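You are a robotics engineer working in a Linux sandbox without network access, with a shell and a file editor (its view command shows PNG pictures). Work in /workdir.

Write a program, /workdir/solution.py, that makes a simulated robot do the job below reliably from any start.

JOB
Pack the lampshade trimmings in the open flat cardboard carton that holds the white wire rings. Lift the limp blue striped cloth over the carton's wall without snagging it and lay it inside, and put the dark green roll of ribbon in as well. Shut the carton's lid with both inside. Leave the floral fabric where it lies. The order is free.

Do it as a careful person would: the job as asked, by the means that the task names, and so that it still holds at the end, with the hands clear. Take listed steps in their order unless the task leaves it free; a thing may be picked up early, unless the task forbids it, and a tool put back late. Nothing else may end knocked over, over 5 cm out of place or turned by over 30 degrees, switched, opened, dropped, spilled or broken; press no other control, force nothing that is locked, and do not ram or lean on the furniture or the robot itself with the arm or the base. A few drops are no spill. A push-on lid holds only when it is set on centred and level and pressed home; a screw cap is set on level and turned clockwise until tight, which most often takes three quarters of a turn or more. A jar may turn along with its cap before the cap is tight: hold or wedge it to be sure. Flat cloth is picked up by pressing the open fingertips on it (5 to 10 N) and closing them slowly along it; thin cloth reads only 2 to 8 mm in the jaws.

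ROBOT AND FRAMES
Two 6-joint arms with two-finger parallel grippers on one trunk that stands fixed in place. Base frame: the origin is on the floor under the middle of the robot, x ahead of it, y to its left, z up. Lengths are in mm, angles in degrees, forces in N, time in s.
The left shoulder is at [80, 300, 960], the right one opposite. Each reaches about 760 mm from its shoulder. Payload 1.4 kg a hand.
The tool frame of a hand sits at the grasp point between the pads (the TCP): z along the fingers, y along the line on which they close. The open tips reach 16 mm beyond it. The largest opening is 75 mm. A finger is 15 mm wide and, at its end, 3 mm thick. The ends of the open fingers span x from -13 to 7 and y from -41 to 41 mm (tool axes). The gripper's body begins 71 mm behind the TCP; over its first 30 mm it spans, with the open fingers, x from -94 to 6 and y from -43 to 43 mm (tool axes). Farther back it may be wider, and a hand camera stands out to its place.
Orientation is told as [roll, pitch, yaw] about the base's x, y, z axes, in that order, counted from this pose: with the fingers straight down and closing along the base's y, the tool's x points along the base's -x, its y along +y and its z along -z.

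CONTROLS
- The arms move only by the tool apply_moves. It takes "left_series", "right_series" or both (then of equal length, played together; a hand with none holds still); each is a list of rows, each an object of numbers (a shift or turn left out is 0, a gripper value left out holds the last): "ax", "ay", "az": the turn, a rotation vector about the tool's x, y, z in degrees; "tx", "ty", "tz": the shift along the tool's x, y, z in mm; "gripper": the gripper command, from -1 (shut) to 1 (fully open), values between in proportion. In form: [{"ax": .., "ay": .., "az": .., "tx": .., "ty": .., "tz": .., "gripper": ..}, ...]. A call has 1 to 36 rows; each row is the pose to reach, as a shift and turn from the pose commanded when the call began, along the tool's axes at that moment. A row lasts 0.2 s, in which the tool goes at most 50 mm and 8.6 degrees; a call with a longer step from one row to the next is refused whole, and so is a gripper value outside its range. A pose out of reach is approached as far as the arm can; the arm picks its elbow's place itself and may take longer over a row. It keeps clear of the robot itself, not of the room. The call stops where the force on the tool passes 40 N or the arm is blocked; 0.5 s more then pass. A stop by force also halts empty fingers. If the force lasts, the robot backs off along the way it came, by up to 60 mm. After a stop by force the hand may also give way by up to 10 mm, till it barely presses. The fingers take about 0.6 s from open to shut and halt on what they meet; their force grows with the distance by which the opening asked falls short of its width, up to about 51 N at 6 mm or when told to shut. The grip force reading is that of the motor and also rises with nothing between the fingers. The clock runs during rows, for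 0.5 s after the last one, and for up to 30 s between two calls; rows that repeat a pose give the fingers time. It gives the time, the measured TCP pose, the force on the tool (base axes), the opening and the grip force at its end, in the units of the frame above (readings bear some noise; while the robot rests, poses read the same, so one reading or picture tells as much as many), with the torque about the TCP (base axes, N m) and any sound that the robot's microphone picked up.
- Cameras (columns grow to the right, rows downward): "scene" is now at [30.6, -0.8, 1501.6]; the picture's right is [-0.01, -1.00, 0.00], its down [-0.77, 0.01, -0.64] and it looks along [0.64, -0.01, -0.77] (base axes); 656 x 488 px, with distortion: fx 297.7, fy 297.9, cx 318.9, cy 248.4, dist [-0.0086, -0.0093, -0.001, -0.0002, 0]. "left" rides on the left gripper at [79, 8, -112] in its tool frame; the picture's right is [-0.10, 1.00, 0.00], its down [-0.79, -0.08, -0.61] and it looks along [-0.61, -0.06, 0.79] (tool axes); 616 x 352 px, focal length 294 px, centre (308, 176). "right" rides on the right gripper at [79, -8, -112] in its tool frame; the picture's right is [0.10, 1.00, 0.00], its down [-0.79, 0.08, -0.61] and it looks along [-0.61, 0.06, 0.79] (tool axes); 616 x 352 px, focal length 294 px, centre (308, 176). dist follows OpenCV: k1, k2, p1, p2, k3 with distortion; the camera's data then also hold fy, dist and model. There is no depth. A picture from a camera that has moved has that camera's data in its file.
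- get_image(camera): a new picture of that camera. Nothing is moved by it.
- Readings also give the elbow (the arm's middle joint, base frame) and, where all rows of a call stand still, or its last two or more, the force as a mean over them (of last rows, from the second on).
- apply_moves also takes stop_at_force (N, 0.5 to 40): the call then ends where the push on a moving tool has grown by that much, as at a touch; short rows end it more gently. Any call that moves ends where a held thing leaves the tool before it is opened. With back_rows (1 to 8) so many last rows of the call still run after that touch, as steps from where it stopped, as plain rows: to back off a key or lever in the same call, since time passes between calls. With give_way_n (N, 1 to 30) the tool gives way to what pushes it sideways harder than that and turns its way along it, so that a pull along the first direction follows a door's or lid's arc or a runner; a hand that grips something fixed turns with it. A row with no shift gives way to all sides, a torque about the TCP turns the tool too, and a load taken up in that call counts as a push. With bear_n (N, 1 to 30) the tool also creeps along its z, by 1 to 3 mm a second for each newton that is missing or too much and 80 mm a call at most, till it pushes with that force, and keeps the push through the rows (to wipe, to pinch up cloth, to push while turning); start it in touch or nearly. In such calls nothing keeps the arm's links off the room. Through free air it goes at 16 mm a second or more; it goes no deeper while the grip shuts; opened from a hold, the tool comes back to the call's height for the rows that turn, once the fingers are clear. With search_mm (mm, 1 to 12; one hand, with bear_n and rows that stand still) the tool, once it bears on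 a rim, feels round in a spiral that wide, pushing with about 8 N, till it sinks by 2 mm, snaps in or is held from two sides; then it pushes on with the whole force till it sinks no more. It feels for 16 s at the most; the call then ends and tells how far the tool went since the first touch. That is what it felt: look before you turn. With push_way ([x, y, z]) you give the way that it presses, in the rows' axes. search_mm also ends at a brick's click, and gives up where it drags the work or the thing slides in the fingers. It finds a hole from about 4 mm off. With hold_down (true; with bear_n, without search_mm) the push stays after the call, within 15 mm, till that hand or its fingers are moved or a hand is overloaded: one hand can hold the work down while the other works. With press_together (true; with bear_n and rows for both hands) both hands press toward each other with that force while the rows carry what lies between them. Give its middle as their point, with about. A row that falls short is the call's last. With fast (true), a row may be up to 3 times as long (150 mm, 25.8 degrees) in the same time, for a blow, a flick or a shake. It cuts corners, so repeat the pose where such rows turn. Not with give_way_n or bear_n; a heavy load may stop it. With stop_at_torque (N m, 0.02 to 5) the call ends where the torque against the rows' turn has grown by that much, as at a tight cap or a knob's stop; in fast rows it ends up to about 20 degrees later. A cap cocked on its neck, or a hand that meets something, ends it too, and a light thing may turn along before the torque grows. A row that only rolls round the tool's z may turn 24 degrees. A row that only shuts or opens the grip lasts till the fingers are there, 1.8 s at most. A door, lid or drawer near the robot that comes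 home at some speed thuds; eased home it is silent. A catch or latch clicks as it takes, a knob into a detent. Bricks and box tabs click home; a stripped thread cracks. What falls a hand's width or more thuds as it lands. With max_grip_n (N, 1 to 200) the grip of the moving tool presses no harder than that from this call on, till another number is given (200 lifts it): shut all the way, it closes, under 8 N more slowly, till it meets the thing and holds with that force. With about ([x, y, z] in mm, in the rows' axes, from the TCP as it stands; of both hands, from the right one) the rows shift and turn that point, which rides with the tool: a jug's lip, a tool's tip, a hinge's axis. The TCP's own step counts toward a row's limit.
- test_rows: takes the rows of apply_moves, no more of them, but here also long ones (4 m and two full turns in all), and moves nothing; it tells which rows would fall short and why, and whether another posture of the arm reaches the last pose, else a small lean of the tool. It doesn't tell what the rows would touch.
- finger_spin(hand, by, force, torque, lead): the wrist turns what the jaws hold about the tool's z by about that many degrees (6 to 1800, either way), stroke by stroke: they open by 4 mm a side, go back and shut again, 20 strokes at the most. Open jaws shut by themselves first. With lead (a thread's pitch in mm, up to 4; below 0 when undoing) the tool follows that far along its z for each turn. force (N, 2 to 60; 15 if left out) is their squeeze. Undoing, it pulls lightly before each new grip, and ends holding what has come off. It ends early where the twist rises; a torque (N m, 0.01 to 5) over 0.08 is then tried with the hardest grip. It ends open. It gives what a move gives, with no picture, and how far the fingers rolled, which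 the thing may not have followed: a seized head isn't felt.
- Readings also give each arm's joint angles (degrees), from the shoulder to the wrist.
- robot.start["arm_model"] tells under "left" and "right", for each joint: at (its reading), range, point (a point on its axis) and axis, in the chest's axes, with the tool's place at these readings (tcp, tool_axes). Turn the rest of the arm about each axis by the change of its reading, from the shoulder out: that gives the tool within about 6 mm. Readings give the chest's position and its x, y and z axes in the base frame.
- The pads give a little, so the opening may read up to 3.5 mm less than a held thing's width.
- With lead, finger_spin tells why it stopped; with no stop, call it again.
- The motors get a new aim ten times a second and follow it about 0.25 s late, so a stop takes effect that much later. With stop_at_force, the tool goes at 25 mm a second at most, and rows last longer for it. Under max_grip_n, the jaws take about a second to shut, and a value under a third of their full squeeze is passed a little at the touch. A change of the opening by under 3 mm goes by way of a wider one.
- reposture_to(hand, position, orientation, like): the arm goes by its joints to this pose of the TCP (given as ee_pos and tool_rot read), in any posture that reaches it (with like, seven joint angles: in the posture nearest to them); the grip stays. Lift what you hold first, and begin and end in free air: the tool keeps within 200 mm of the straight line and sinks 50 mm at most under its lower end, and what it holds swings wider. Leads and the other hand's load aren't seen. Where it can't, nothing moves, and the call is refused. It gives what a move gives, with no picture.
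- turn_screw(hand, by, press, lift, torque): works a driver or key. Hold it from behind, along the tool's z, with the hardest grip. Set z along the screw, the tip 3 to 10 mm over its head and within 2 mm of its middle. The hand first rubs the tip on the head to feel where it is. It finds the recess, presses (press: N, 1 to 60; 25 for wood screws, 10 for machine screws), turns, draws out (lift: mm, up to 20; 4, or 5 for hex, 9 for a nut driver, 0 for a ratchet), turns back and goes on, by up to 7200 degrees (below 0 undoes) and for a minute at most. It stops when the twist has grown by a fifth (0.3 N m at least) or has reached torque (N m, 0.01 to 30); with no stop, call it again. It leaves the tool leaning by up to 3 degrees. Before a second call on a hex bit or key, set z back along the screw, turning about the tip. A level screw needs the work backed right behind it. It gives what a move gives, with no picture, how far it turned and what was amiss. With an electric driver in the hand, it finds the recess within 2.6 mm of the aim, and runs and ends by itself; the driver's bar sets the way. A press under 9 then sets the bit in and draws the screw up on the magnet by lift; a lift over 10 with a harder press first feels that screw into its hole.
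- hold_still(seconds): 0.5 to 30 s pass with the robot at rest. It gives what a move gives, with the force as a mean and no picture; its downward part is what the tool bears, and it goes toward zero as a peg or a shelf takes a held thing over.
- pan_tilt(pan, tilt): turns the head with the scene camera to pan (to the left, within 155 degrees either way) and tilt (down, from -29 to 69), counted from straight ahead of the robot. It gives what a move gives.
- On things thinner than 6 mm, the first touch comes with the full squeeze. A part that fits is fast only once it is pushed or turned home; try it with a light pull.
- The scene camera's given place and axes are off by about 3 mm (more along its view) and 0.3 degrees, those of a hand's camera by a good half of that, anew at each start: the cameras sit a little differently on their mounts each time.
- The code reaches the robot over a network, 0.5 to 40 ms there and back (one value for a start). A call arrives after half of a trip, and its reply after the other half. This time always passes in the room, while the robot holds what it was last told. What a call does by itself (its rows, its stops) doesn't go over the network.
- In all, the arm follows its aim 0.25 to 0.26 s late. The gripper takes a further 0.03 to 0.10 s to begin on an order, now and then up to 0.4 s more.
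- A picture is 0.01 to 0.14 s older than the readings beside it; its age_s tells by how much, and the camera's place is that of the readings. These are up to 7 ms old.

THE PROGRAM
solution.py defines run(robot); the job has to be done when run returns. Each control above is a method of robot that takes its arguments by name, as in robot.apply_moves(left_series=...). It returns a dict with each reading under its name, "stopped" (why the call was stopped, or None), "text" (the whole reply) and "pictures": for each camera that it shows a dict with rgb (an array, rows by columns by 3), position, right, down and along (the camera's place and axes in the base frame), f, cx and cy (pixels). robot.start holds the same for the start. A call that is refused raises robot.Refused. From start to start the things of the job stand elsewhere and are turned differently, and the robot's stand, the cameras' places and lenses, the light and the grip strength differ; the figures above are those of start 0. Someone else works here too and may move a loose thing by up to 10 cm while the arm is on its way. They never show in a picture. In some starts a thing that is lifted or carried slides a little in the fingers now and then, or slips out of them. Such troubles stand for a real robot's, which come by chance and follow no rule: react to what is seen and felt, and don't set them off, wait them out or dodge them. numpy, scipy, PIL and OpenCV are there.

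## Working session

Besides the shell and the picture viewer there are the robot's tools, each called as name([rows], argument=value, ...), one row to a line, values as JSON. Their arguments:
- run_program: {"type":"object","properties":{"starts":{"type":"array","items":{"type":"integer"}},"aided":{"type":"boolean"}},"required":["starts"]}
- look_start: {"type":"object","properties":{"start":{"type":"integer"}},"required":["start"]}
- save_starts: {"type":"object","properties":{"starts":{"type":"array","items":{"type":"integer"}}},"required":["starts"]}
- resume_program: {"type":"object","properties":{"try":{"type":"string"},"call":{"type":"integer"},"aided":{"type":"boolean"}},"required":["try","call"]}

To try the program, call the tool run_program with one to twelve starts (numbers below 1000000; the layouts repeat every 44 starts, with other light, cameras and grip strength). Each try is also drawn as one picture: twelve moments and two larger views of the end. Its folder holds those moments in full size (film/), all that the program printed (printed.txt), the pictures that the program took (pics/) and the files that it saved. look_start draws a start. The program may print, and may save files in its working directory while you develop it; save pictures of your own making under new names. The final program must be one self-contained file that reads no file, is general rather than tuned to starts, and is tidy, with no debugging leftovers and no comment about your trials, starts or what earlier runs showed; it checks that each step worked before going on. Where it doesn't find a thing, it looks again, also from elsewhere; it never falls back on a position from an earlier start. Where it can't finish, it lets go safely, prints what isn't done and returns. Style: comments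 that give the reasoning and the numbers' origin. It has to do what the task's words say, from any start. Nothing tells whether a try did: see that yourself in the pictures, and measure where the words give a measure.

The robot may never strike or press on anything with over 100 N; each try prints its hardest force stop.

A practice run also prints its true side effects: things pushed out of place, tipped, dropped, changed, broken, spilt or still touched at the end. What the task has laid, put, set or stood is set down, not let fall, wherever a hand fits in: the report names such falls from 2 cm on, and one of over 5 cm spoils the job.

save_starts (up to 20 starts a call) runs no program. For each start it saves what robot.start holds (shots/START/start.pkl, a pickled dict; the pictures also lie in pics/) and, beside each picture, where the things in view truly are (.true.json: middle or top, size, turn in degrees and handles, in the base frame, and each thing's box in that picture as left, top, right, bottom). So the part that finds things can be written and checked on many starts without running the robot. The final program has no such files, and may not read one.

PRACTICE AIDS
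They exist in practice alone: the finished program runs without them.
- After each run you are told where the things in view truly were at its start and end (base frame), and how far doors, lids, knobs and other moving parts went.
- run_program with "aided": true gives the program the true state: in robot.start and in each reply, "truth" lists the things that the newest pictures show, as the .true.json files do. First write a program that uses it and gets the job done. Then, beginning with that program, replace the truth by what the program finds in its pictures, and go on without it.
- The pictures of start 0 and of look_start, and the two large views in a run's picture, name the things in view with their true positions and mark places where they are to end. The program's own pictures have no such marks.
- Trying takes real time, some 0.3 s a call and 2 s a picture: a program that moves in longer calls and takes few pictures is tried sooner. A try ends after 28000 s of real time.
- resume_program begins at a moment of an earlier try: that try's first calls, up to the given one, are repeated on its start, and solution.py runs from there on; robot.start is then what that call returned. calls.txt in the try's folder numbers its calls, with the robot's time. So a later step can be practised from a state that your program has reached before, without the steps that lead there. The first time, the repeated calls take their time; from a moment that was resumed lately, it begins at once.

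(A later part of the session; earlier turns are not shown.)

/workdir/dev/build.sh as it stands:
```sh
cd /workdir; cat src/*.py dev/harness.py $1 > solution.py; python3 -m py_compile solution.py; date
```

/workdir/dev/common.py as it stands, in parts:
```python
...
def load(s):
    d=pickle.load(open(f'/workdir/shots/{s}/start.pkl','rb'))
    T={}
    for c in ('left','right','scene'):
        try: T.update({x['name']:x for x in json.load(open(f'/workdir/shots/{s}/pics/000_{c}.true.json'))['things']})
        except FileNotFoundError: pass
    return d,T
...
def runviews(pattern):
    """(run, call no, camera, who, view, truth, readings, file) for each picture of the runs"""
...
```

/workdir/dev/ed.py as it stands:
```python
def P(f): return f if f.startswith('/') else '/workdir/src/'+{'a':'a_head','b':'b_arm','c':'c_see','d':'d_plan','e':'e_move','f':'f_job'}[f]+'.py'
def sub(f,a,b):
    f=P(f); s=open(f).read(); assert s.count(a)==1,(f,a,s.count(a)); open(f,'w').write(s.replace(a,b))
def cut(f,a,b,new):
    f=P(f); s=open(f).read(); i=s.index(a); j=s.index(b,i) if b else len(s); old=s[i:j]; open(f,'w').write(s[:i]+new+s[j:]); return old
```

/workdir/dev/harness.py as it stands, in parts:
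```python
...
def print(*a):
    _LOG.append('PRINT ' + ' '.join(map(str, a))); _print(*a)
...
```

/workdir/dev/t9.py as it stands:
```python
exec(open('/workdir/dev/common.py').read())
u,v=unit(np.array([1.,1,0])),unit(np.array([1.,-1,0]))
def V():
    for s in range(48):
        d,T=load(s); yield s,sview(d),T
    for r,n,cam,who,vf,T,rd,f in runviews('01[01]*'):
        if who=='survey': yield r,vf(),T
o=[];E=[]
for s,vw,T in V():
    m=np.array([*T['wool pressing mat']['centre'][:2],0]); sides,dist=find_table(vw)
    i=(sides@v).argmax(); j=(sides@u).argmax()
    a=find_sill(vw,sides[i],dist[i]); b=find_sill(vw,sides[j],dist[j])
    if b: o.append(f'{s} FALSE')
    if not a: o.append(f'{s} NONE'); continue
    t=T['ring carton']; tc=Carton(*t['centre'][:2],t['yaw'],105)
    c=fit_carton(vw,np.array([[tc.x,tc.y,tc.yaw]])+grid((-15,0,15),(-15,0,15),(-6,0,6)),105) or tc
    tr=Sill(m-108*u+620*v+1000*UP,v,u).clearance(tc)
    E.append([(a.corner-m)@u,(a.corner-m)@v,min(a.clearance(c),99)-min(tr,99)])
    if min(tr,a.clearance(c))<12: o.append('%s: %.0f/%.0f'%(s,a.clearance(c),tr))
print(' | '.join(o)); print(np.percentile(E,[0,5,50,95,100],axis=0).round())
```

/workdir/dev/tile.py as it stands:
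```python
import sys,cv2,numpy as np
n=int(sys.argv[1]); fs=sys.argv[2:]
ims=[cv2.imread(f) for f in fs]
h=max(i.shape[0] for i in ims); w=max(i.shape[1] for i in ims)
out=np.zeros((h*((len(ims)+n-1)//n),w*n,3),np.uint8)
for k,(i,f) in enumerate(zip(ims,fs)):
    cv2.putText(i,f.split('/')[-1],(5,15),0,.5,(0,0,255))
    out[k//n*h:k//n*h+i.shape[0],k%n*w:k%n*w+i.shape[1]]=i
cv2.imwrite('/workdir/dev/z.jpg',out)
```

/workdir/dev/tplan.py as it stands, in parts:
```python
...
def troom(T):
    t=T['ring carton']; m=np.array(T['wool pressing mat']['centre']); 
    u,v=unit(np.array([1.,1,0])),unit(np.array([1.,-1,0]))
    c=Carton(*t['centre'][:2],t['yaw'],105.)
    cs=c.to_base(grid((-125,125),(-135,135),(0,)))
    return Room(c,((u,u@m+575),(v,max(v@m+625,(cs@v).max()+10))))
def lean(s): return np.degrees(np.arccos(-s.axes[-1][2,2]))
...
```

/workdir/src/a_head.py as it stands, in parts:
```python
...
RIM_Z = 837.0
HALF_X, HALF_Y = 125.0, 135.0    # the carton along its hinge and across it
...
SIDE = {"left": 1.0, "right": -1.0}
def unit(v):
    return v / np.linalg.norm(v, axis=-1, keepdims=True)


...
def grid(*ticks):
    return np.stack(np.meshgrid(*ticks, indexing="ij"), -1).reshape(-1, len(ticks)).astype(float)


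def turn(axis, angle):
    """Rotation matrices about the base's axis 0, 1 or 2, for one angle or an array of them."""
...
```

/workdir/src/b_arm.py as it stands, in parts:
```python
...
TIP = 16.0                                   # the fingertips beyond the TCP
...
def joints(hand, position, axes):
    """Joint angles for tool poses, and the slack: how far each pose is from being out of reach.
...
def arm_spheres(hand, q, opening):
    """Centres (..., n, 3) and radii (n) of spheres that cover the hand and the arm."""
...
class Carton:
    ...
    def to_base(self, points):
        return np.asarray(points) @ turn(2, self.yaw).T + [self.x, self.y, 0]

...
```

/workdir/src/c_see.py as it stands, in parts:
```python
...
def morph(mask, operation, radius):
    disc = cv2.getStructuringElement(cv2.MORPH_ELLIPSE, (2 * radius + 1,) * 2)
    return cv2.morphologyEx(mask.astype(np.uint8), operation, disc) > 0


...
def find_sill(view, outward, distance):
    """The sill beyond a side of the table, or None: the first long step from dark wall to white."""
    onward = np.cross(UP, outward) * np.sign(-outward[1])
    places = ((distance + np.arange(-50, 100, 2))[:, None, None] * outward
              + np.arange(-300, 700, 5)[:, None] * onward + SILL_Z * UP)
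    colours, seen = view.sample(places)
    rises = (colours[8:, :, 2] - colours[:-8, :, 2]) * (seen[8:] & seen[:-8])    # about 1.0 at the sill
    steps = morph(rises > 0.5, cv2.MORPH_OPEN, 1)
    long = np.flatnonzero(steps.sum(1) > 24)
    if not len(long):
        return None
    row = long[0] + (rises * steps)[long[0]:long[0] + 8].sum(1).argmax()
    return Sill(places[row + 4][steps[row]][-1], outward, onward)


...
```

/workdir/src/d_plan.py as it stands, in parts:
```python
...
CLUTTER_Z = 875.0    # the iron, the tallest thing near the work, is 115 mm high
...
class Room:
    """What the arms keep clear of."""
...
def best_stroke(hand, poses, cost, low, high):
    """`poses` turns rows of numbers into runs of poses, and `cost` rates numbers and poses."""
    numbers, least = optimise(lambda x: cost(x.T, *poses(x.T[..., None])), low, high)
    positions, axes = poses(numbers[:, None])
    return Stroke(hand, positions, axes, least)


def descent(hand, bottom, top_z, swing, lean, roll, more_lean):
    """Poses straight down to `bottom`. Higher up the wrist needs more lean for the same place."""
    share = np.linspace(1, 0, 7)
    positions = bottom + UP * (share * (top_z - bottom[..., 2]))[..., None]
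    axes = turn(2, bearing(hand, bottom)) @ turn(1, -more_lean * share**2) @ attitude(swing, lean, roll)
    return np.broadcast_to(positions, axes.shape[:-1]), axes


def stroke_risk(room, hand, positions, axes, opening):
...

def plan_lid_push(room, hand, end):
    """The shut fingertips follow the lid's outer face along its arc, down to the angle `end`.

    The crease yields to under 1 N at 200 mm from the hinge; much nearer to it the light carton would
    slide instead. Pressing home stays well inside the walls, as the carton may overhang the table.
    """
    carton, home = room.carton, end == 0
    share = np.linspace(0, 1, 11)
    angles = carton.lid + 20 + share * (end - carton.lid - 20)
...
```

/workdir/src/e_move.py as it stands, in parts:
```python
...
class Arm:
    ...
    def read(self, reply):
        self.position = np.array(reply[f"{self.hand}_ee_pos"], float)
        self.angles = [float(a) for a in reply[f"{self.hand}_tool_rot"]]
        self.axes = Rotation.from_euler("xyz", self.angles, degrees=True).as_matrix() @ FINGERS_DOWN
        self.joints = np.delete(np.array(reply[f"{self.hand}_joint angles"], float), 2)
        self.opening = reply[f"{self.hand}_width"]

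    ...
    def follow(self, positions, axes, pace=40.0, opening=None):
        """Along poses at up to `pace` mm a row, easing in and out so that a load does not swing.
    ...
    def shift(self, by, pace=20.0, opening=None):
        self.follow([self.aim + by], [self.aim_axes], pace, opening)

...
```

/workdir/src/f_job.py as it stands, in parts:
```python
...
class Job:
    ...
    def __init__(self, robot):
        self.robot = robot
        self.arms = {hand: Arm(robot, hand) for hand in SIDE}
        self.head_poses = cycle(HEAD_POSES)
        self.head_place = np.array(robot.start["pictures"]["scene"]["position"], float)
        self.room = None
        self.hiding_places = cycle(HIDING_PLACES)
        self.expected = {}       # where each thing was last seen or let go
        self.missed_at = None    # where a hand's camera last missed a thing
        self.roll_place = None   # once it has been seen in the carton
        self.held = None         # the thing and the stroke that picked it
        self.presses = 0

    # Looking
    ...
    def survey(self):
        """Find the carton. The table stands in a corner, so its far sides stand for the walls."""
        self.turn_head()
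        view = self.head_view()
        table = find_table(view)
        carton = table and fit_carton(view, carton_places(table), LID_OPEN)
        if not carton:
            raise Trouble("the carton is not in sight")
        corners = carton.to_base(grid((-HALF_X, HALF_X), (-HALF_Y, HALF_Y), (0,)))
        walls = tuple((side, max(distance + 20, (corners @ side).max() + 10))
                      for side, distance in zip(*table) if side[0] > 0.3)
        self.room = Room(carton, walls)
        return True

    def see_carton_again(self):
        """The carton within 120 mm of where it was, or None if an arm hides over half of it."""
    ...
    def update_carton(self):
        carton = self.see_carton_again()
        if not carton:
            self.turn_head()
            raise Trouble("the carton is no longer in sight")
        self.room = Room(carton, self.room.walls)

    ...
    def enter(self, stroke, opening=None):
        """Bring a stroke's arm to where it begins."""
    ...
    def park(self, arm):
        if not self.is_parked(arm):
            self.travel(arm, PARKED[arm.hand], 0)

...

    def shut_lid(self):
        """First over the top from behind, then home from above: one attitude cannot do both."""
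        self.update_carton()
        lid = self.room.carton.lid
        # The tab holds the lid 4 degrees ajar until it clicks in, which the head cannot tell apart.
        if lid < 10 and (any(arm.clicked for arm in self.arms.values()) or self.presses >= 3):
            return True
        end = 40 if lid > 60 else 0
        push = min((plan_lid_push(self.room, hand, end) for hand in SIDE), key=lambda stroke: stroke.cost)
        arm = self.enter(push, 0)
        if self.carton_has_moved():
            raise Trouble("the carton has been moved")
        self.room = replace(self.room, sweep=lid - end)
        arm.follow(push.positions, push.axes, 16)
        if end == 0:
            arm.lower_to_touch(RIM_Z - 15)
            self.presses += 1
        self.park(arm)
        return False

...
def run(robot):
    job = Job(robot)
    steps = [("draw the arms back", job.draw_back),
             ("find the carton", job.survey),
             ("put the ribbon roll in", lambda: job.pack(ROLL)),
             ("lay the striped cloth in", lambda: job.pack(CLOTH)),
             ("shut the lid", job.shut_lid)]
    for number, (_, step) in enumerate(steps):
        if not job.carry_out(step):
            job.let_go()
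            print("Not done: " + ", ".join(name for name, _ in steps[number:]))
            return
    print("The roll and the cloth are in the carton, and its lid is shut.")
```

View /workdir/dev/z.jpg

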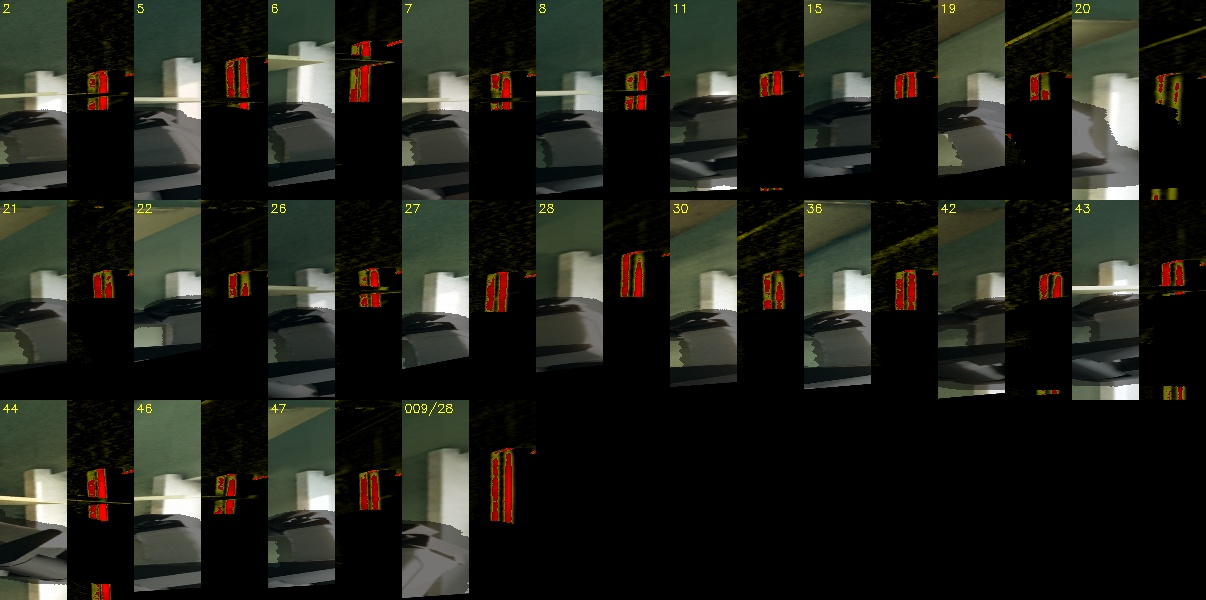

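```bash
cd /workdir/dev && python3 - <<'E'
from ed import *
sub('c','# about 1.0 at the sill','# about 0.5 at the sill')
sub('c','rises > 0.5,','rises > 0.25,')
sub('c','steps.sum(1) > 24','steps.sum(1) > 16')
sub('d','''def plan_lid_push(''','''def plan_draw(room, hand, direction):
    """Shut fingertips into the carton, from where they can draw it in a direction by its wall.

    They go ahead of its centre of mass, which the open lid brings 30 mm toward the hinge, so that
    it does not turn. Also gives the way that they have to go from there till they meet the wall.
    """
    def poses(x):
        bottom = room.carton.to_base([0, 30, RIM_Z - 35 + TIP]) + x[0][..., None] * direction
        return descent(hand, bottom, CLUTTER_Z + 45, *x[1:])

    def cost(x, positions, axes):
        return (stroke_risk(room, hand, positions, axes, 0) + ((x[0] - 85) / 20) ** 2
                + (x[2] / 15) ** 2 + ((x[1] + x[3]) / 90) ** 2 + (x[4] / 30) ** 2)

    stroke = best_stroke(hand, poses, cost, (0, -120, 0, -150, 0), (90, 120, 50, 150, 35))
    centres, radii = arm_spheres(hand, joints(hand, stroke.positions[-1], stroke.axes[-1])[0], 0)
    gaps = room.distance(hand, centres + np.arange(200)[:, None, None] * direction) - radii
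    return stroke, (gaps.min(1) < 0).argmax()


def plan_lid_push(''')
cut('f','''        corners = carton.to_base(grid((-HALF_X, HALF_X), (-HALF_Y, HALF_Y), (0,)))''','''        return True

    def see_carton_again''','''        corners, walls = carton.to_base(grid((-HALF_X, HALF_X), (-HALF_Y, HALF_Y), (0,))), []
        for side, distance in zip(*table):
            if side[0] < 0.3:
                continue
            if sill := find_sill(view, side, distance):
                self.sill = sill
            walls.append((side, sill.corner @ side if sill else max(distance + 20, (corners @ side).max() + 10)))
        self.room = Room(carton, tuple(walls))
''')
sub('f','        self.room = None\n','        self.room = self.sill = None\n')
sub('f','        self.presses = 0\n','        self.draws = self.presses = 0\n')
sub('f','''    def shut_lid(self):''','''    def clear_sill(self):
        """If the lid would catch on the window sill, draw the carton a little way onto the table.

        Hand and wall may be 15 mm off, and the carton must not end 50 mm out of place, so a draw
        is short; each further one reaches 5 mm farther, as the one before has fallen short.
        """
        self.update_carton()
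        clearance = self.sill.clearance(self.room.carton) if self.sill else np.inf
        if clearance > 5 or self.draws == 5:
            return True
        stroke, idle = min((plan_draw(self.room, hand, -self.sill.outward) for hand in SIDE),
                           key=lambda plan: plan[0].cost)
        pull = -self.sill.outward * (idle + min(13 - clearance, 20) + 5 * self.draws)
        self.draws += 1
        arm = self.enter(stroke, 0)
        arm.follow(stroke.positions, stroke.axes, 18)
        arm.shift(pull, 8)
        arm.shift(-pull)
        self.park(arm)
        return False

    def shut_lid(self):''')
sub('f','''             ("shut the lid", job''','''             ("make room for the lid", job.clear_sill),
             ("shut the lid", job''')
E
python3 t9.py; cat > t11.py <<'E'
exec(open('/workdir/dev/tplan.py').read().split("if __name__")[0])
v=unit(np.array([1.,-1,0]))
for s in (0,5,9,10,17,18,25,28,30,31,36,37,40,41,43):
    d,T=load(s); room=troom(T)
    print(s,*['%s %.0f lean %.0f idle %d;'%(a.hand[0],min(a.cost,999),lean(a),b) for a,b in (plan_draw(room,h,-v) for h in SIDE)],end=' | ')
E
python3 t11.py; cd ..; sh dev/build.sh
```

```text
0: 1/-7 | 5: 5/-6 | 9: -16/-18 | 10: 7/6 | 17: 2/-3 | 18: -5/-8 | 19: -7/14 | 25: 7/0 | 26: 18/11 | 30: -2/-3 | 31: -6/-10 | 36: -7/-12 | 37: 9/2 | 40: -21/-21 | 41: 6/4 | 43: 12/6 | 44: -2/-7 | 011/80: -9/-12
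[[-116.  607.  -21.]
 [-114.  614.   -3.]
 [-106.  622.    3.]
 [-100.  628.    8.]
 [ 110.  633.   14.]]
0 l 0 lean 7 idle 33; r 999 lean 35 idle 0; | 5 l 5 lean 32 idle 36; r 14 lean 37 idle 21; | 9 l 6 lean 33 idle 38; r 2 lean 16 idle 32; | 10 l 1 lean 15 idle 33; r 1 lean 13 idle 36; | 17 l 2 lean 19 idle 33; r 1 lean 12 idle 35; | 18 l 1 lean 17 idle 36; r 2 lean 16 idle 34; | 25 l 3 lean 27 idle 35; r 1 lean 12 idle 37; | 28 l 999 lean 48 idle 0; r 28 lean 24 idle 15; | 30 l 3 lean 23 idle 34; r 4 lean 21 idle 31; | 31 l 3 lean 24 idle 36; r 999 lean 35 idle 0; | 36 l 3 lean 23 idle 34; r 2 lean 15 idle 33; | 37 l 5 lean 30 idle 35; r 2 lean 13 idle 35; | 40 l 3 lean 24 idle 34; r 3 lean 17 idle 34; | 41 l 5 lean 32 idle 36; r 3 lean 18 idle 31; | 43 l 5 lean 30 idle 35; r 16 lean 39 idle 20; | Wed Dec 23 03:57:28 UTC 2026
```

```bash
cd /workdir/dev && python3 - <<'E'
from ed import *
sub('c','morph(rises > 0.25, cv2.MORPH_OPEN, 1)','morph(rises > 0.25, cv2.MORPH_OPEN, 2)')
E
python3 t9.py; cd ..; sh dev/build.sh
cat > dev/sum.py <<'E'
import sys,glob,re
for r in sorted(glob.glob('/workdir/runs/'+sys.argv[1])):
    L=open(r+'/log.txt').read().split('\n')
    pr=[l[6:].replace('Trying again: ','')[:60] for l in L if l.startswith('PRINT') and 'The roll and' not in l]
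    roll=[m.group(1) for l in L if (m:=re.search(r'TRUE roll (\[.*?\] \d+)',l))]
    cart=[eval(m.group(1)) for l in L if 'TRUE' in l and (m:=re.search(r'carton (\[.*?\])',l))]
    hang=[m.group(1) for l in L if (m:=re.search(r'find_hang: (-?\d+)',l))]
    low=[int(m.group(2)) for l in L if (m:=re.search(r'rag \[-?\d+, -?\d+, (\d+)\] [\d.]+ (\d+)',l)) and int(m.group(1))>900]
    print(r.split('_start')[1],'roll',roll[-1:],'carton moved',[a-b for a,b in zip(cart[-1],cart[0])][:2] if cart else '','draws',sum('shift<clear_sill' in l for l in L)//2,'looks',sum('<hand_views' in l for l in L if 'image' in l),'hang',hang,'low',min(low,default=''),'click',sum('click' in l for l in L),pr)
E
python3 dev/sum.py '011*'
```

```text
0: 1/-7 | 5: 3/-6 | 9: -16/-18 | 10: 9/6 | 17: 2/-3 | 18: -5/-8 | 25: 7/0 | 26: 16/11 | 30: -2/-3 | 31: -6/-10 | 36: -6/-12 | 37: 9/2 | 40: -23/-21 | 41: 6/4 | 43: 12/6 | 44: 0/-7 | 011/80: -8/-12
[[-121.  607.   -5.]
 [-116.  614.   -2.]
 [-110.  621.    3.]
 [-104.  629.    8.]
 [ -99.  631.   14.]]
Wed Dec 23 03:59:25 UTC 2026
48 roll ['[564, 29, 781] 7'] carton moved [0, 0] draws 0 looks 0 hang ['0', '0'] low 896 click 1 []
51 roll ['[602, 21, 782] 9'] carton moved [0, 0] draws 0 looks 0 hang ['0'] low 911 click 1 []
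56 roll ['[614, 55, 777] 0'] carton moved [1, 1] draws 0 looks 0 hang ['117'] low 905 click 1 []
64 roll ['[562, -254, 781] 7'] carton moved [0, 0] draws 0 looks 0 hang ['0'] low 898 click 1 []
79 roll ['[643, -169, 777] 0'] carton moved [2, 0] draws 0 looks 1 hang ['110', '0'] low 890 click 1 []
80 roll ['[466, -51, 777] 0'] carton moved [-43, 2] draws 0 looks 0 hang ['0'] low 919 click 1 []
```

run_program(starts=[80,84,53,62,75,49], aided=true)

```text
start 80: the program ran to its end; ended at 164 s after 79 calls; force stops 0; side effects: none; picture: runs/013_start80/film.png
truly, at the start (base frame, mm): ribbon roll middle [223.0, 101.0, 786.0], turned 0.0 degrees; ring carton middle [565.0, -79.0, 798.0], turned -51.0 degrees; striped rag middle [413.0, 204.0, 788.0], its own corners [[357.0, 187.0, 773.0], [364.0, 160.0, 798.0], [472.0, 116.0, 782.0], [369.0, 216.0, 782.0]], 27% lying open; ring carton lid middle [698.0, 30.0, 972.0], turned to 104.8 degrees (shut 0.0, open 120.0); iron rest middle [495.0, 368.0, 779.0], turned 135.0 degrees; wool pressing mat middle [276.0, 347.0, 766.0], turned -45.0 degrees; floral fabric piece middle [180.0, 387.0, 773.0], its own corners [[-43.0, 411.0, 772.0], [207.0, 186.0, 772.0], [381.0, 357.0, 780.0], [133.0, 581.0, 772.0]], 100% lying open; iron dial middle [699.0, 192.0, 807.0], turned to 0.0 degrees (shut 0.0, open 240.0); craft iron middle [688.0, 204.0, 817.0], turned 132.0 degrees; wire ring middle [560.0, -76.0, 765.0], turned 129.0 degrees; wire ring middle [570.0, -82.0, 768.0], turned 169.0 degrees; small spray bottle middle [629.0, 601.0, 872.0], turned -25.0 degrees
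truly, at the end (base frame, mm): ring carton middle [549.0, -64.0, 798.0], turned -52.0 degrees; striped rag middle [581.0, -54.0, 782.0], its own corners [[651.0, -66.0, 768.0], [594.0, 21.0, 773.0], [537.0, -49.0, 770.0], [556.0, -25.0, 764.0]], 26% lying open; ring carton lid middle [545.0, -68.0, 838.0], turned to -0.0 degrees (shut 0.0, open 120.0); floral fabric piece middle [180.0, 387.0, 773.0], its own corners [[-43.0, 411.0, 772.0], [207.0, 186.0, 772.0], [381.0, 357.0, 780.0], [133.0, 581.0, 772.0]], 100% lying open; wool pressing mat middle [276.0, 346.0, 766.0], turned -45.0 degrees; iron rest middle [495.0, 368.0, 779.0], turned 135.0 degrees; small spray bottle trigger middle [602.0, 614.0, 940.0], turned to -0.0 degrees (shut 0.0, open 20.0); small spray bottle middle [629.0, 601.0, 872.0], turned -25.0 degrees; wire ring middle [545.0, -61.0, 765.0], turned 128.0 degrees; wire ring middle [554.0, -67.0, 768.0], turned 169.0 degrees
truly, parts that move: ring carton lid turns from 0 (shut) to 120 (open) degrees: 104.8 at the start, -0 to 105.4 on the way, -0 at the end; iron dial turns from 0 (shut) to 240 (open) degrees: 0 at the start, 0 to 0 on the way, 0 at the end; small spray bottle trigger turns from 0 (shut) to 20 (open) degrees: -0 at the start, -0 to -0 on the way, -0 at the end
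The roll and the cloth are in the carton, and its lid is shut.

start 84: the program ran to its end; ended at 171 s after 83 calls; force stops 0; side effects: none; picture: runs/013_start84/film.png
truly, at the start (base frame, mm): ribbon roll middle [274.0, 178.0, 786.0], turned -30.0 degrees; ring carton middle [584.0, -62.0, 798.0], turned -38.0 degrees; striped rag middle [483.0, 275.0, 788.0], its own corners [[428.0, 257.0, 773.0], [434.0, 231.0, 798.0], [543.0, 187.0, 782.0], [440.0, 287.0, 782.0]], 27% lying open; ring carton lid middle [690.0, 74.0, 972.0], turned to 105.1 degrees (shut 0.0, open 120.0); wool pressing mat middle [346.0, 417.0, 766.0], turned -45.0 degrees; iron rest middle [566.0, 439.0, 779.0], turned 135.0 degrees; floral fabric piece middle [250.0, 458.0, 773.0], its own corners [[28.0, 482.0, 772.0], [278.0, 257.0, 772.0], [451.0, 427.0, 780.0], [203.0, 652.0, 772.0]], 100% lying open; wire ring middle [578.0, -60.0, 765.0], turned 142.0 degrees; iron dial middle [770.0, 262.0, 807.0], turned to 0.0 degrees (shut 0.0, open 240.0); wire ring middle [593.0, -65.0, 768.0], turned -176.0 degrees; craft iron middle [759.0, 275.0, 817.0], turned 132.0 degrees
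truly, at the end (base frame, mm): ring carton middle [562.0, -42.0, 798.0], turned -38.0 degrees; striped rag middle [592.0, -30.0, 783.0], its own corners [[629.0, 10.0, 764.0], [552.0, 30.0, 764.0], [543.0, -70.0, 765.0], [615.0, 14.0, 777.0]], 26% lying open; ring carton lid middle [559.0, -46.0, 838.0], turned to -0.0 degrees (shut 0.0, open 120.0); floral fabric piece middle [250.0, 458.0, 773.0], its own corners [[28.0, 482.0, 772.0], [278.0, 257.0, 772.0], [452.0, 427.0, 780.0], [203.0, 652.0, 772.0]], 100% lying open; wool pressing mat middle [347.0, 417.0, 766.0], turned -45.0 degrees; iron rest middle [566.0, 439.0, 779.0], turned 135.0 degrees
truly, parts that move: ring carton lid turns from 0 (shut) to 120 (open) degrees: 105.1 at the start, -0 to 105.8 on the way, -0 at the end; iron dial turns from 0 (shut) to 240 (open) degrees: 0 at the start, 0 to 0 on the way, 0 at the end; small spray bottle trigger turns from 0 (shut) to 20 (open) degrees: -0 at the start, -0 to -0 on the way, -0 at the end
The roll and the cloth are in the carton, and its lid is shut.

start 53: the program ran to its end; ended at 188 s after 94 calls; force stops 0; side effects: none; picture: runs/013_start53/film.png
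truly, at the start (base frame, mm): ribbon roll middle [291.0, 96.0, 786.0], turned -26.0 degrees; ring carton middle [602.0, -103.0, 798.0], turned -34.0 degrees; striped rag middle [483.0, 204.0, 788.0], its own corners [[428.0, 187.0, 773.0], [434.0, 160.0, 798.0], [543.0, 116.0, 782.0], [440.0, 216.0, 782.0]], 27% lying open; ring carton lid middle [698.0, 41.0, 972.0], turned to 105.1 degrees (shut 0.0, open 120.0); wool pressing mat middle [346.0, 347.0, 766.0], turned -45.0 degrees; floral fabric piece middle [250.0, 387.0, 773.0], its own corners [[28.0, 411.0, 772.0], [278.0, 186.0, 772.0], [451.0, 357.0, 780.0], [203.0, 581.0, 772.0]], 100% lying open; iron rest middle [566.0, 368.0, 779.0], turned 135.0 degrees; wire ring middle [596.0, -102.0, 765.0], turned 146.0 degrees; wire ring middle [612.0, -105.0, 768.0], turned -172.0 degrees; iron dial middle [770.0, 192.0, 807.0], turned to 0.0 degrees (shut 0.0, open 240.0); craft iron middle [758.0, 204.0, 817.0], turned 132.0 degrees; small spray bottle trigger middle [672.0, 614.0, 940.0], turned to -0.0 degrees (shut 0.0, open 20.0); small spray bottle middle [700.0, 601.0, 872.0], turned -25.0 degrees
truly, at the end (base frame, mm): ring carton middle [583.0, -83.0, 798.0], turned -35.0 degrees; striped rag middle [579.0, -49.0, 782.0], its own corners [[588.0, -23.0, 764.0], [522.0, -81.0, 777.0], [629.0, -138.0, 767.0], [523.0, -49.0, 782.0]], 24% lying open; ring carton lid middle [580.0, -87.0, 838.0], turned to -0.0 degrees (shut 0.0, open 120.0); floral fabric piece middle [250.0, 387.0, 773.0], its own corners [[28.0, 411.0, 772.0], [278.0, 186.0, 772.0], [451.0, 357.0, 780.0], [203.0, 581.0, 772.0]], 100% lying open; wool pressing mat middle [346.0, 347.0, 766.0], turned -45.0 degrees; iron rest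 middle [566.0, 368.0, 779.0], turned 135.0 degrees; stiffener bottle middle [-1.0, 694.0, 844.0], turned -70.0 degrees; small spray bottle trigger middle [672.0, 614.0, 940.0], turned to -0.0 degrees (shut 0.0, open 20.0)
truly, parts that move: ring carton lid turns from 0 (shut) to 120 (open) degrees: 105.1 at the start, -0 to 105.3 on the way, -0 at the end; iron dial turns from 0 (shut) to 240 (open) degrees: 0 at the start, 0 to 0 on the way, 0 at the end; small spray bottle trigger turns from 0 (shut) to 20 (open) degrees: -0 at the start, -0 to -0 on the way, -0 at the end
The roll and the cloth are in the carton, and its lid is shut.

start 62: the program ran to its end; ended at 165 s after 77 calls; force stops 0; side effects: none; picture: runs/013_start62/film.png
truly, at the start (base frame, mm): ribbon roll middle [284.0, 163.0, 786.0], turned 126.0 degrees; ring carton middle [570.0, -44.0, 798.0], turned -28.0 degrees; striped rag middle [448.0, 240.0, 788.0], its own corners [[392.0, 222.0, 773.0], [399.0, 195.0, 798.0], [507.0, 151.0, 782.0], [405.0, 251.0, 782.0]], 27% lying open; ring carton lid middle [652.0, 108.0, 972.0], turned to 105.1 degrees (shut 0.0, open 120.0); wool pressing mat middle [311.0, 382.0, 766.0], turned -45.0 degrees; iron rest middle [530.0, 403.0, 779.0], turned 135.0 degrees; floral fabric piece middle [215.0, 422.0, 773.0], its own corners [[-8.0, 447.0, 772.0], [243.0, 221.0, 772.0], [416.0, 392.0, 780.0], [168.0, 617.0, 772.0]], 100% lying open; iron dial middle [734.0, 227.0, 807.0], turned to 0.0 degrees (shut 0.0, open 240.0); craft iron middle [723.0, 239.0, 817.0], turned 132.0 degrees; wire ring middle [564.0, -43.0, 765.0], turned 152.0 degrees; wire ring middle [579.0, -45.0, 768.0], turned -166.0 degrees;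 small spray bottle trigger middle [637.0, 649.0, 940.0], turned to -0.0 degrees (shut 0.0, open 20.0); small spray bottle middle [665.0, 636.0, 872.0], turned -25.0 degrees
truly, at the end (base frame, mm): ring carton middle [544.0, -32.0, 798.0], turned -31.0 degrees; striped rag middle [553.0, -21.0, 783.0], its own corners [[520.0, -56.0, 764.0], [533.0, -83.0, 810.0], [594.0, 19.0, 764.0], [487.0, -32.0, 780.0]], 22% lying open; ring carton lid middle [541.0, -37.0, 838.0], turned to -0.0 degrees (shut 0.0, open 120.0); floral fabric piece middle [215.0, 422.0, 773.0], its own corners [[-8.0, 447.0, 772.0], [243.0, 221.0, 772.0], [416.0, 392.0, 780.0], [168.0, 617.0, 772.0]], 100% lying open; wool pressing mat middle [311.0, 382.0, 766.0], turned -45.0 degrees; iron rest middle [530.0, 403.0, 779.0], turned 135.0 degrees; small spray bottle trigger middle [637.0, 649.0, 940.0], turned to -0.0 degrees (shut 0.0, open 20.0)
truly, parts that move: ring carton lid turns from 0 (shut) to 120 (open) degrees: 105.1 at the start, -0 to 105.9 on the way, -0 at the end; iron dial turns from 0 (shut) to 240 (open) degrees: 0 at the start, 0 to 0 on the way, 0 at the end; small spray bottle trigger turns from 0 (shut) to 20 (open) degrees: -0 at the start, -0 to -0 on the way, -0 at the end
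The roll and the cloth are in the carton, and its lid is shut.

start 75: the program ran to its end; ended at 248 s after 117 calls; force stops 0; side effects: none; picture: runs/013_start75/film.png
truly, at the start (base frame, mm): ribbon roll middle [402.0, 37.0, 786.0], turned -48.0 degrees; ring carton middle [585.0, -97.0, 798.0], turned 113.0 degrees; striped rag middle [483.0, 204.0, 788.0], its own corners [[428.0, 187.0, 773.0], [434.0, 160.0, 798.0], [543.0, 116.0, 782.0], [440.0, 216.0, 782.0]], 27% lying open; ring carton lid middle [426.0, -165.0, 972.0], turned to 105.1 degrees (shut 0.0, open 120.0); wool pressing mat middle [346.0, 347.0, 766.0], turned -45.0 degrees; floral fabric piece middle [250.0, 387.0, 773.0], its own corners [[28.0, 411.0, 772.0], [278.0, 186.0, 772.0], [451.0, 357.0, 780.0], [203.0, 581.0, 772.0]], 100% lying open; iron rest middle [566.0, 368.0, 779.0], turned 135.0 degrees; iron dial middle [771.0, 191.0, 807.0], turned to 0.0 degrees (shut 0.0, open 240.0); craft iron middle [760.0, 203.0, 817.0], turned 132.0 degrees; small spray bottle trigger middle [672.0, 614.0, 940.0], turned to -0.0 degrees (shut 0.0, open 20.0); wire ring middle [578.0, -90.0, 768.0], turned -25.0 degrees; wire ring middle [589.0, -101.0, 765.0], turned -67.0 degrees; small spray bottle middle [700.0, 601.0, 872.0], turned -25.0 degrees
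truly, at the end (base frame, mm): ring carton middle [575.0, -79.0, 798.0], turned 116.0 degrees; striped rag middle [600.0, -55.0, 780.0], its own corners [[667.0, -46.0, 764.0], [639.0, 8.0, 773.0], [552.0, -84.0, 766.0], [602.0, 4.0, 764.0]], 27% lying open; ring carton lid middle [580.0, -77.0, 838.0], turned to -0.0 degrees (shut 0.0, open 120.0); floral fabric piece middle [250.0, 387.0, 773.0], its own corners [[28.0, 411.0, 772.0], [278.0, 186.0, 772.0], [452.0, 356.0, 780.0], [203.0, 581.0, 772.0]], 100% lying open; wool pressing mat middle [346.0, 346.0, 766.0], turned -45.0 degrees; iron rest middle [566.0, 368.0, 779.0], turned 135.0 degrees; stiffener bottle middle [-1.0, 694.0, 844.0], turned -70.0 degrees
truly, parts that move: ring carton lid turns from 0 (shut) to 120 (open) degrees: 105.1 at the start, -0 to 105.5 on the way, -0 at the end; iron dial turns from 0 (shut) to 240 (open) degrees: 0 at the start, 0 to 0 on the way, 0 at the end; small spray bottle trigger turns from 0 (shut) to 20 (open) degrees: -0 at the start, -0 to -0 on the way, -0 at the end
Trying again: the ribbon roll is no longer where it was
Trying again: a finger has come down on the roll
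Trying again: a finger has come down on the roll
Trying again: a finger has come down on the roll
The roll and the cloth are in the carton, and its lid is shut.

start 49: the program ran to its end; ended at 206 s after 109 calls; force stops 6, the hardest at 41 N; side effects: none; picture: runs/013_start49/film.png
truly, at the start (base frame, mm): ribbon roll middle [338.0, 117.0, 786.0], turned 57.0 degrees; ring carton middle [605.0, -100.0, 798.0], turned 133.0 degrees; striped rag middle [483.0, 204.0, 788.0], its own corners [[428.0, 187.0, 773.0], [434.0, 160.0, 798.0], [543.0, 116.0, 782.0], [440.0, 216.0, 782.0]], 27% lying open; ring carton lid middle [480.0, -219.0, 972.0], turned to 105.1 degrees (shut 0.0, open 120.0); wool pressing mat middle [346.0, 347.0, 766.0], turned -45.0 degrees; floral fabric piece middle [250.0, 387.0, 773.0], its own corners [[28.0, 411.0, 772.0], [278.0, 186.0, 772.0], [451.0, 357.0, 780.0], [203.0, 581.0, 772.0]], 100% lying open; iron rest middle [566.0, 368.0, 779.0], turned 135.0 degrees; wire ring middle [597.0, -96.0, 768.0], turned -5.0 degrees; wire ring middle [611.0, -103.0, 765.0], turned -47.0 degrees; iron dial middle [769.0, 192.0, 807.0], turned to 0.0 degrees (shut 0.0, open 240.0); craft iron middle [758.0, 204.0, 817.0], turned 132.0 degrees; small spray bottle trigger middle [672.0, 614.0, 940.0], turned to -0.0 degrees (shut 0.0, open 20.0); small spray bottle middle [700.0, 601.0, 872.0], turned -25.0 degrees
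truly, at the end (base frame, mm): ribbon roll middle [340.0, 102.0, 786.0], turned 46.0 degrees; ring carton middle [605.0, -100.0, 798.0], turned 133.0 degrees; striped rag middle [484.0, 204.0, 788.0], its own corners [[428.0, 186.0, 773.0], [435.0, 159.0, 798.0], [543.0, 115.0, 782.0], [441.0, 215.0, 782.0]], 27% lying open; ring carton lid middle [480.0, -219.0, 972.0], turned to 105.1 degrees (shut 0.0, open 120.0); floral fabric piece middle [251.0, 386.0, 773.0], its own corners [[28.0, 410.0, 772.0], [279.0, 185.0, 772.0], [452.0, 356.0, 780.0], [203.0, 580.0, 772.0]], 100% lying open; wool pressing mat middle [347.0, 346.0, 766.0], turned -45.0 degrees; iron rest middle [566.0, 367.0, 779.0], turned 135.0 degrees
truly, parts that move: ring carton lid turns from 0 (shut) to 120 (open) degrees: 105.1 at the start, 105.1 to 105.1 on the way, 105.1 at the end; iron dial turns from 0 (shut) to 240 (open) degrees: 0 at the start, 0 to 0 on the way, 0 at the end; small spray bottle trigger turns from 0 (shut) to 20 (open) degrees: -0 at the start, -0 to -0 on the way, -0 at the end
Trying again: the ribbon roll is no longer where it was
Trying again: stopped in row 1 (left hand): the force on the tool passed its limit at 41 N (the readings are from after the stop); the commanded pose is now the measured one
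Trying again: stopped in row 1 (left hand): the force on the tool passed its limit at 40 N (the readings are from after the stop); the commanded pose is now the measured one
Trying again: stopped in row 1 (left hand): the force on the tool passed its limit at 40 N (the readings are from after the stop); the commanded pose is now the measured one
Trying again: a finger has come down on the roll
Trying again: stopped in row 1 (left hand): the force on the tool passed its limit at 40 N (the readings are from after the stop); the commanded pose is now the measured one
Trying again: stopped in row 1 (left hand): the force on the tool passed its limit at 40 N (the readings are from after the stop); the commanded pose is now the measured one
Trying again: stopped in row 1 (left hand): the force on the tool passed its limit at 40 N (the readings are from after the stop); the commanded pose is now the measured one
Trying again: a finger has come down on the roll
Trying again: the ribbon roll is no longer where it was
Not done: put the ribbon roll in, lay the striped cloth in, make room for the lid, shut the lid
```

```bash
cd /workdir && grep -v image runs/013_start49/log.txt | sed -n '/plan_pick/,$p' | sed -E 's/ \([0-9.]+s\)//; s/; rag.*//' | grep -v -E "right cost" | head -46 | cut -c1-150; echo; grep -E "find_roll|PRINT|TRUE" runs/013_start75/log.txt | sed -E 's/ \([0-9.]+s\)//; s/; rag.*//' | head -22; cd runs; python3 - <<'E'
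exec(open('/workdir/dev/common.py').read())
import os
fs=[]
for p in ('013_start49','013_start75'):
    fs+=[f for r,n,cam,who,vf,T,rd,f in runviews(p) if who=='grip_roll'][:1]
os.system('python3 /workdir/dev/tile.py 2 '+' '.join(fs))
E
```

```text
      plan_pick: left cost 0.0 end [334. 120. 788.] lean 0 q [ 33.  34. 106.  40.  90.  -0.]
      plan_pick: left cost 1.6 end [334. 120. 788.] lean 25 q [ 33.  17. 135.   3.  90.  -0.]
      plan_put: left cost 42.1 end [561. -58. 780.] lean 41 q [ 41.  69.  49.  25. 109.  -9.]
      plan_put: left cost 13.7 end [554. -79. 779.] lean 38 q [35. 69. 48. 25. 80. -9.]
9 t=23.3 travel<enter l [264.3, 168.6, 914.3] F[3.0, -2.1, 0.5] w 74.9 g 0.0  
10 t=25.0 pick_up<pack l [331.8, 123.5, 843.3] F[-5.6, 3.1, 1.2] w 74.9 g 0.1  
      find_roll: None
PRINT Trying again: the ribbon roll is no longer where it was
12 t=27.0 withdraw<travel l [264.9, 165.2, 913.5] F[0.9, -2.3, -1.3] w 74.9 g 0.0  
13 t=29.6 travel<park l [259.2, 429.5, 969.2] F[-4.4, -5.1, -2.7] w 0.0 g 40.7  
      fit_carton: carton 602 -97 yaw 134.4 lid 106.0
      find_roll: [334.0, 120.0, 801.0]
      plan_pick: left cost 0.0 end [334. 120. 788.] lean 0 q [ 33.  34. 106.  40.  90.  -0.]
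      plan_pick: left cost 1.6 end [334. 120. 788.] lean 25 q [ 33.  17. 135.   3.  90.  -0.]
      plan_put: left cost 32.7 end [559. -71. 779.] lean 37 q [ 39.  70.  46.  28.  96. -10.]
      plan_put: left cost 12.6 end [548. -85. 779.] lean 37 q [38. 69. 48. 26. 88. -8.]
16 t=38.9 travel<enter l [264.5, 167.6, 913.7] F[3.6, -0.6, 2.2] w 74.6 g 0.1  
17 t=40.6 pick_up<pack l [331.9, 123.4, 842.0] F[-4.1, 1.9, 0.4] w 74.6 g 0.1  
      find_roll: None
19 t=42.5 shift<grip_roll l [337.2, 118.5, 823.4] F[-4.1, 5.2, 24.8] w 74.4 g 0.1  
20 t=43.2 shift<lower_to_touch l [337.3, 118.5, 821.4] F[-5.4, 8.7, 27.8] w 74.4 g 0.0  
         TRUE roll [338, 117, 786] 0 
21 t=43.9 shift<lower_to_touch l [336.7, 118.9, 818.3] F[-4.8, 8.9, 31.6] w 74.2 g 0.1  
         TRUE roll [338, 117, 786] 1 
22 t=44.7 shift<lower_to_touch l [336.8, 118.4, 817.9] F[-6.8, 10.6, 35.7] w 74.2 g 0.1  
         TRUE roll [339, 116, 786] 1 
23 t=45.5 shift<lower_to_touch l [335.6, 119.8, 825.2] F[-0.7, 1.3, 6.6] w 74.6 g 0.0 stopped in row 1 (left hand): the force on the tool passed its l
         TRUE roll [338, 116, 786] 0 
PRINT Trying again: stopped in row 1 (left hand): the force on the tool passed its limit at 41 N (the readings are from after the stop); the commanded
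24 t=47.4 withdraw<travel l [264.8, 163.1, 904.9] F[3.5, -2.8, 0.6] w 74.6 g 0.0  ['stops so far: 1, the hardest at 41 N']
25 t=49.9 travel<park l [258.6, 427.0, 961.3] F[-4.1, -3.8, -3.1] w 0.0 g 39.5  ['stops so far: 1, the hardest at 41 N']
      fit_carton: carton 602 -97 yaw 134.4 lid 106.0
      find_roll: [334.0, 118.0, 801.0]
      plan_pick: left cost 0.0 end [334. 118. 788.] lean 0 q [ 34.  35. 106.  40.  90.  -0.]
      plan_pick: left cost 1.6 end [334. 118. 788.] lean 25 q [ 34.  17. 134.   3.  90.   0.]
      plan_put: left cost 32.7 end [559. -71. 779.] lean 37 q [ 39.  70.  46.  28.  96. -10.]
      plan_put: left cost 12.6 end [548. -85. 779.] lean 37 q [38. 69. 48. 26. 88. -8.]
28 t=60.6 travel<enter l [264.7, 164.6, 905.4] F[2.4, 1.3, 0.3] w 74.9 g 0.0  ['stops so far: 1, the hardest at 41 N']
29 t=62.3 pick_up<pack l [333.1, 119.4, 835.7] F[-3.3, 3.5, 0.0] w 74.9 g 0.1  ['stops so far: 1, the hardest at 41 N']
      find_roll: None
31 t=64.0 shift<grip_roll l [338.7, 113.9, 823.5] F[-5.2, 7.5, 25.6] w 74.6 g 0.0  ['stops so far: 1, the hardest at 41 N']
         TRUE roll [338, 115, 786] 1 
32 t=64.7 shift<lower_to_touch l [338.2, 114.4, 820.3] F[-5.4, 8.5, 28.5] w 74.6 g 0.1  ['stops so far: 1, the hardest at 41 N']
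33 t=65.4 shift<lower_to_touch l [338.0, 114.0, 818.6] F[-5.2, 8.4, 33.3] w 74.4 g 0.0  ['stops so far: 1, the hardest at 41 N']
         TRUE roll [339, 115, 786] 1 
34 t=66.4 shift<lower_to_touch l [337.3, 114.8, 826.1] F[0.0, 2.1, 6.0] w 74.9 g 0.2 stopped in row 1 (left hand): the force on the tool passed its li

         TRUE roll [402, 37, 786] 0 
      find_roll: [404.0, 38.0, 801.0]
      find_roll: [404.0, 15.0, 801.0]
      find_roll: None
PRINT Trying again: the ribbon roll is no longer where it was
      find_roll: [404.0, 38.0, 801.0]
      find_roll: None
         TRUE roll [401, 36, 787] 2 
         TRUE roll [402, 36, 787] 2 
         TRUE roll [402, 35, 787] 2 
PRINT Trying again: a finger has come down on the roll
         TRUE roll [401, 35, 786] 0 
      find_roll: [404.0, 36.0, 801.0]
      find_roll: None
         TRUE roll [401, 34, 786] 1 
         TRUE roll [401, 34, 787] 1 
         TRUE roll [401, 33, 787] 2 
PRINT Trying again: a finger has come down on the roll
         TRUE roll [402, 33, 786] 0 
      find_roll: [404.0, 34.0, 801.0]
      find_roll: None
         TRUE roll [401, 33, 787] 1 
```

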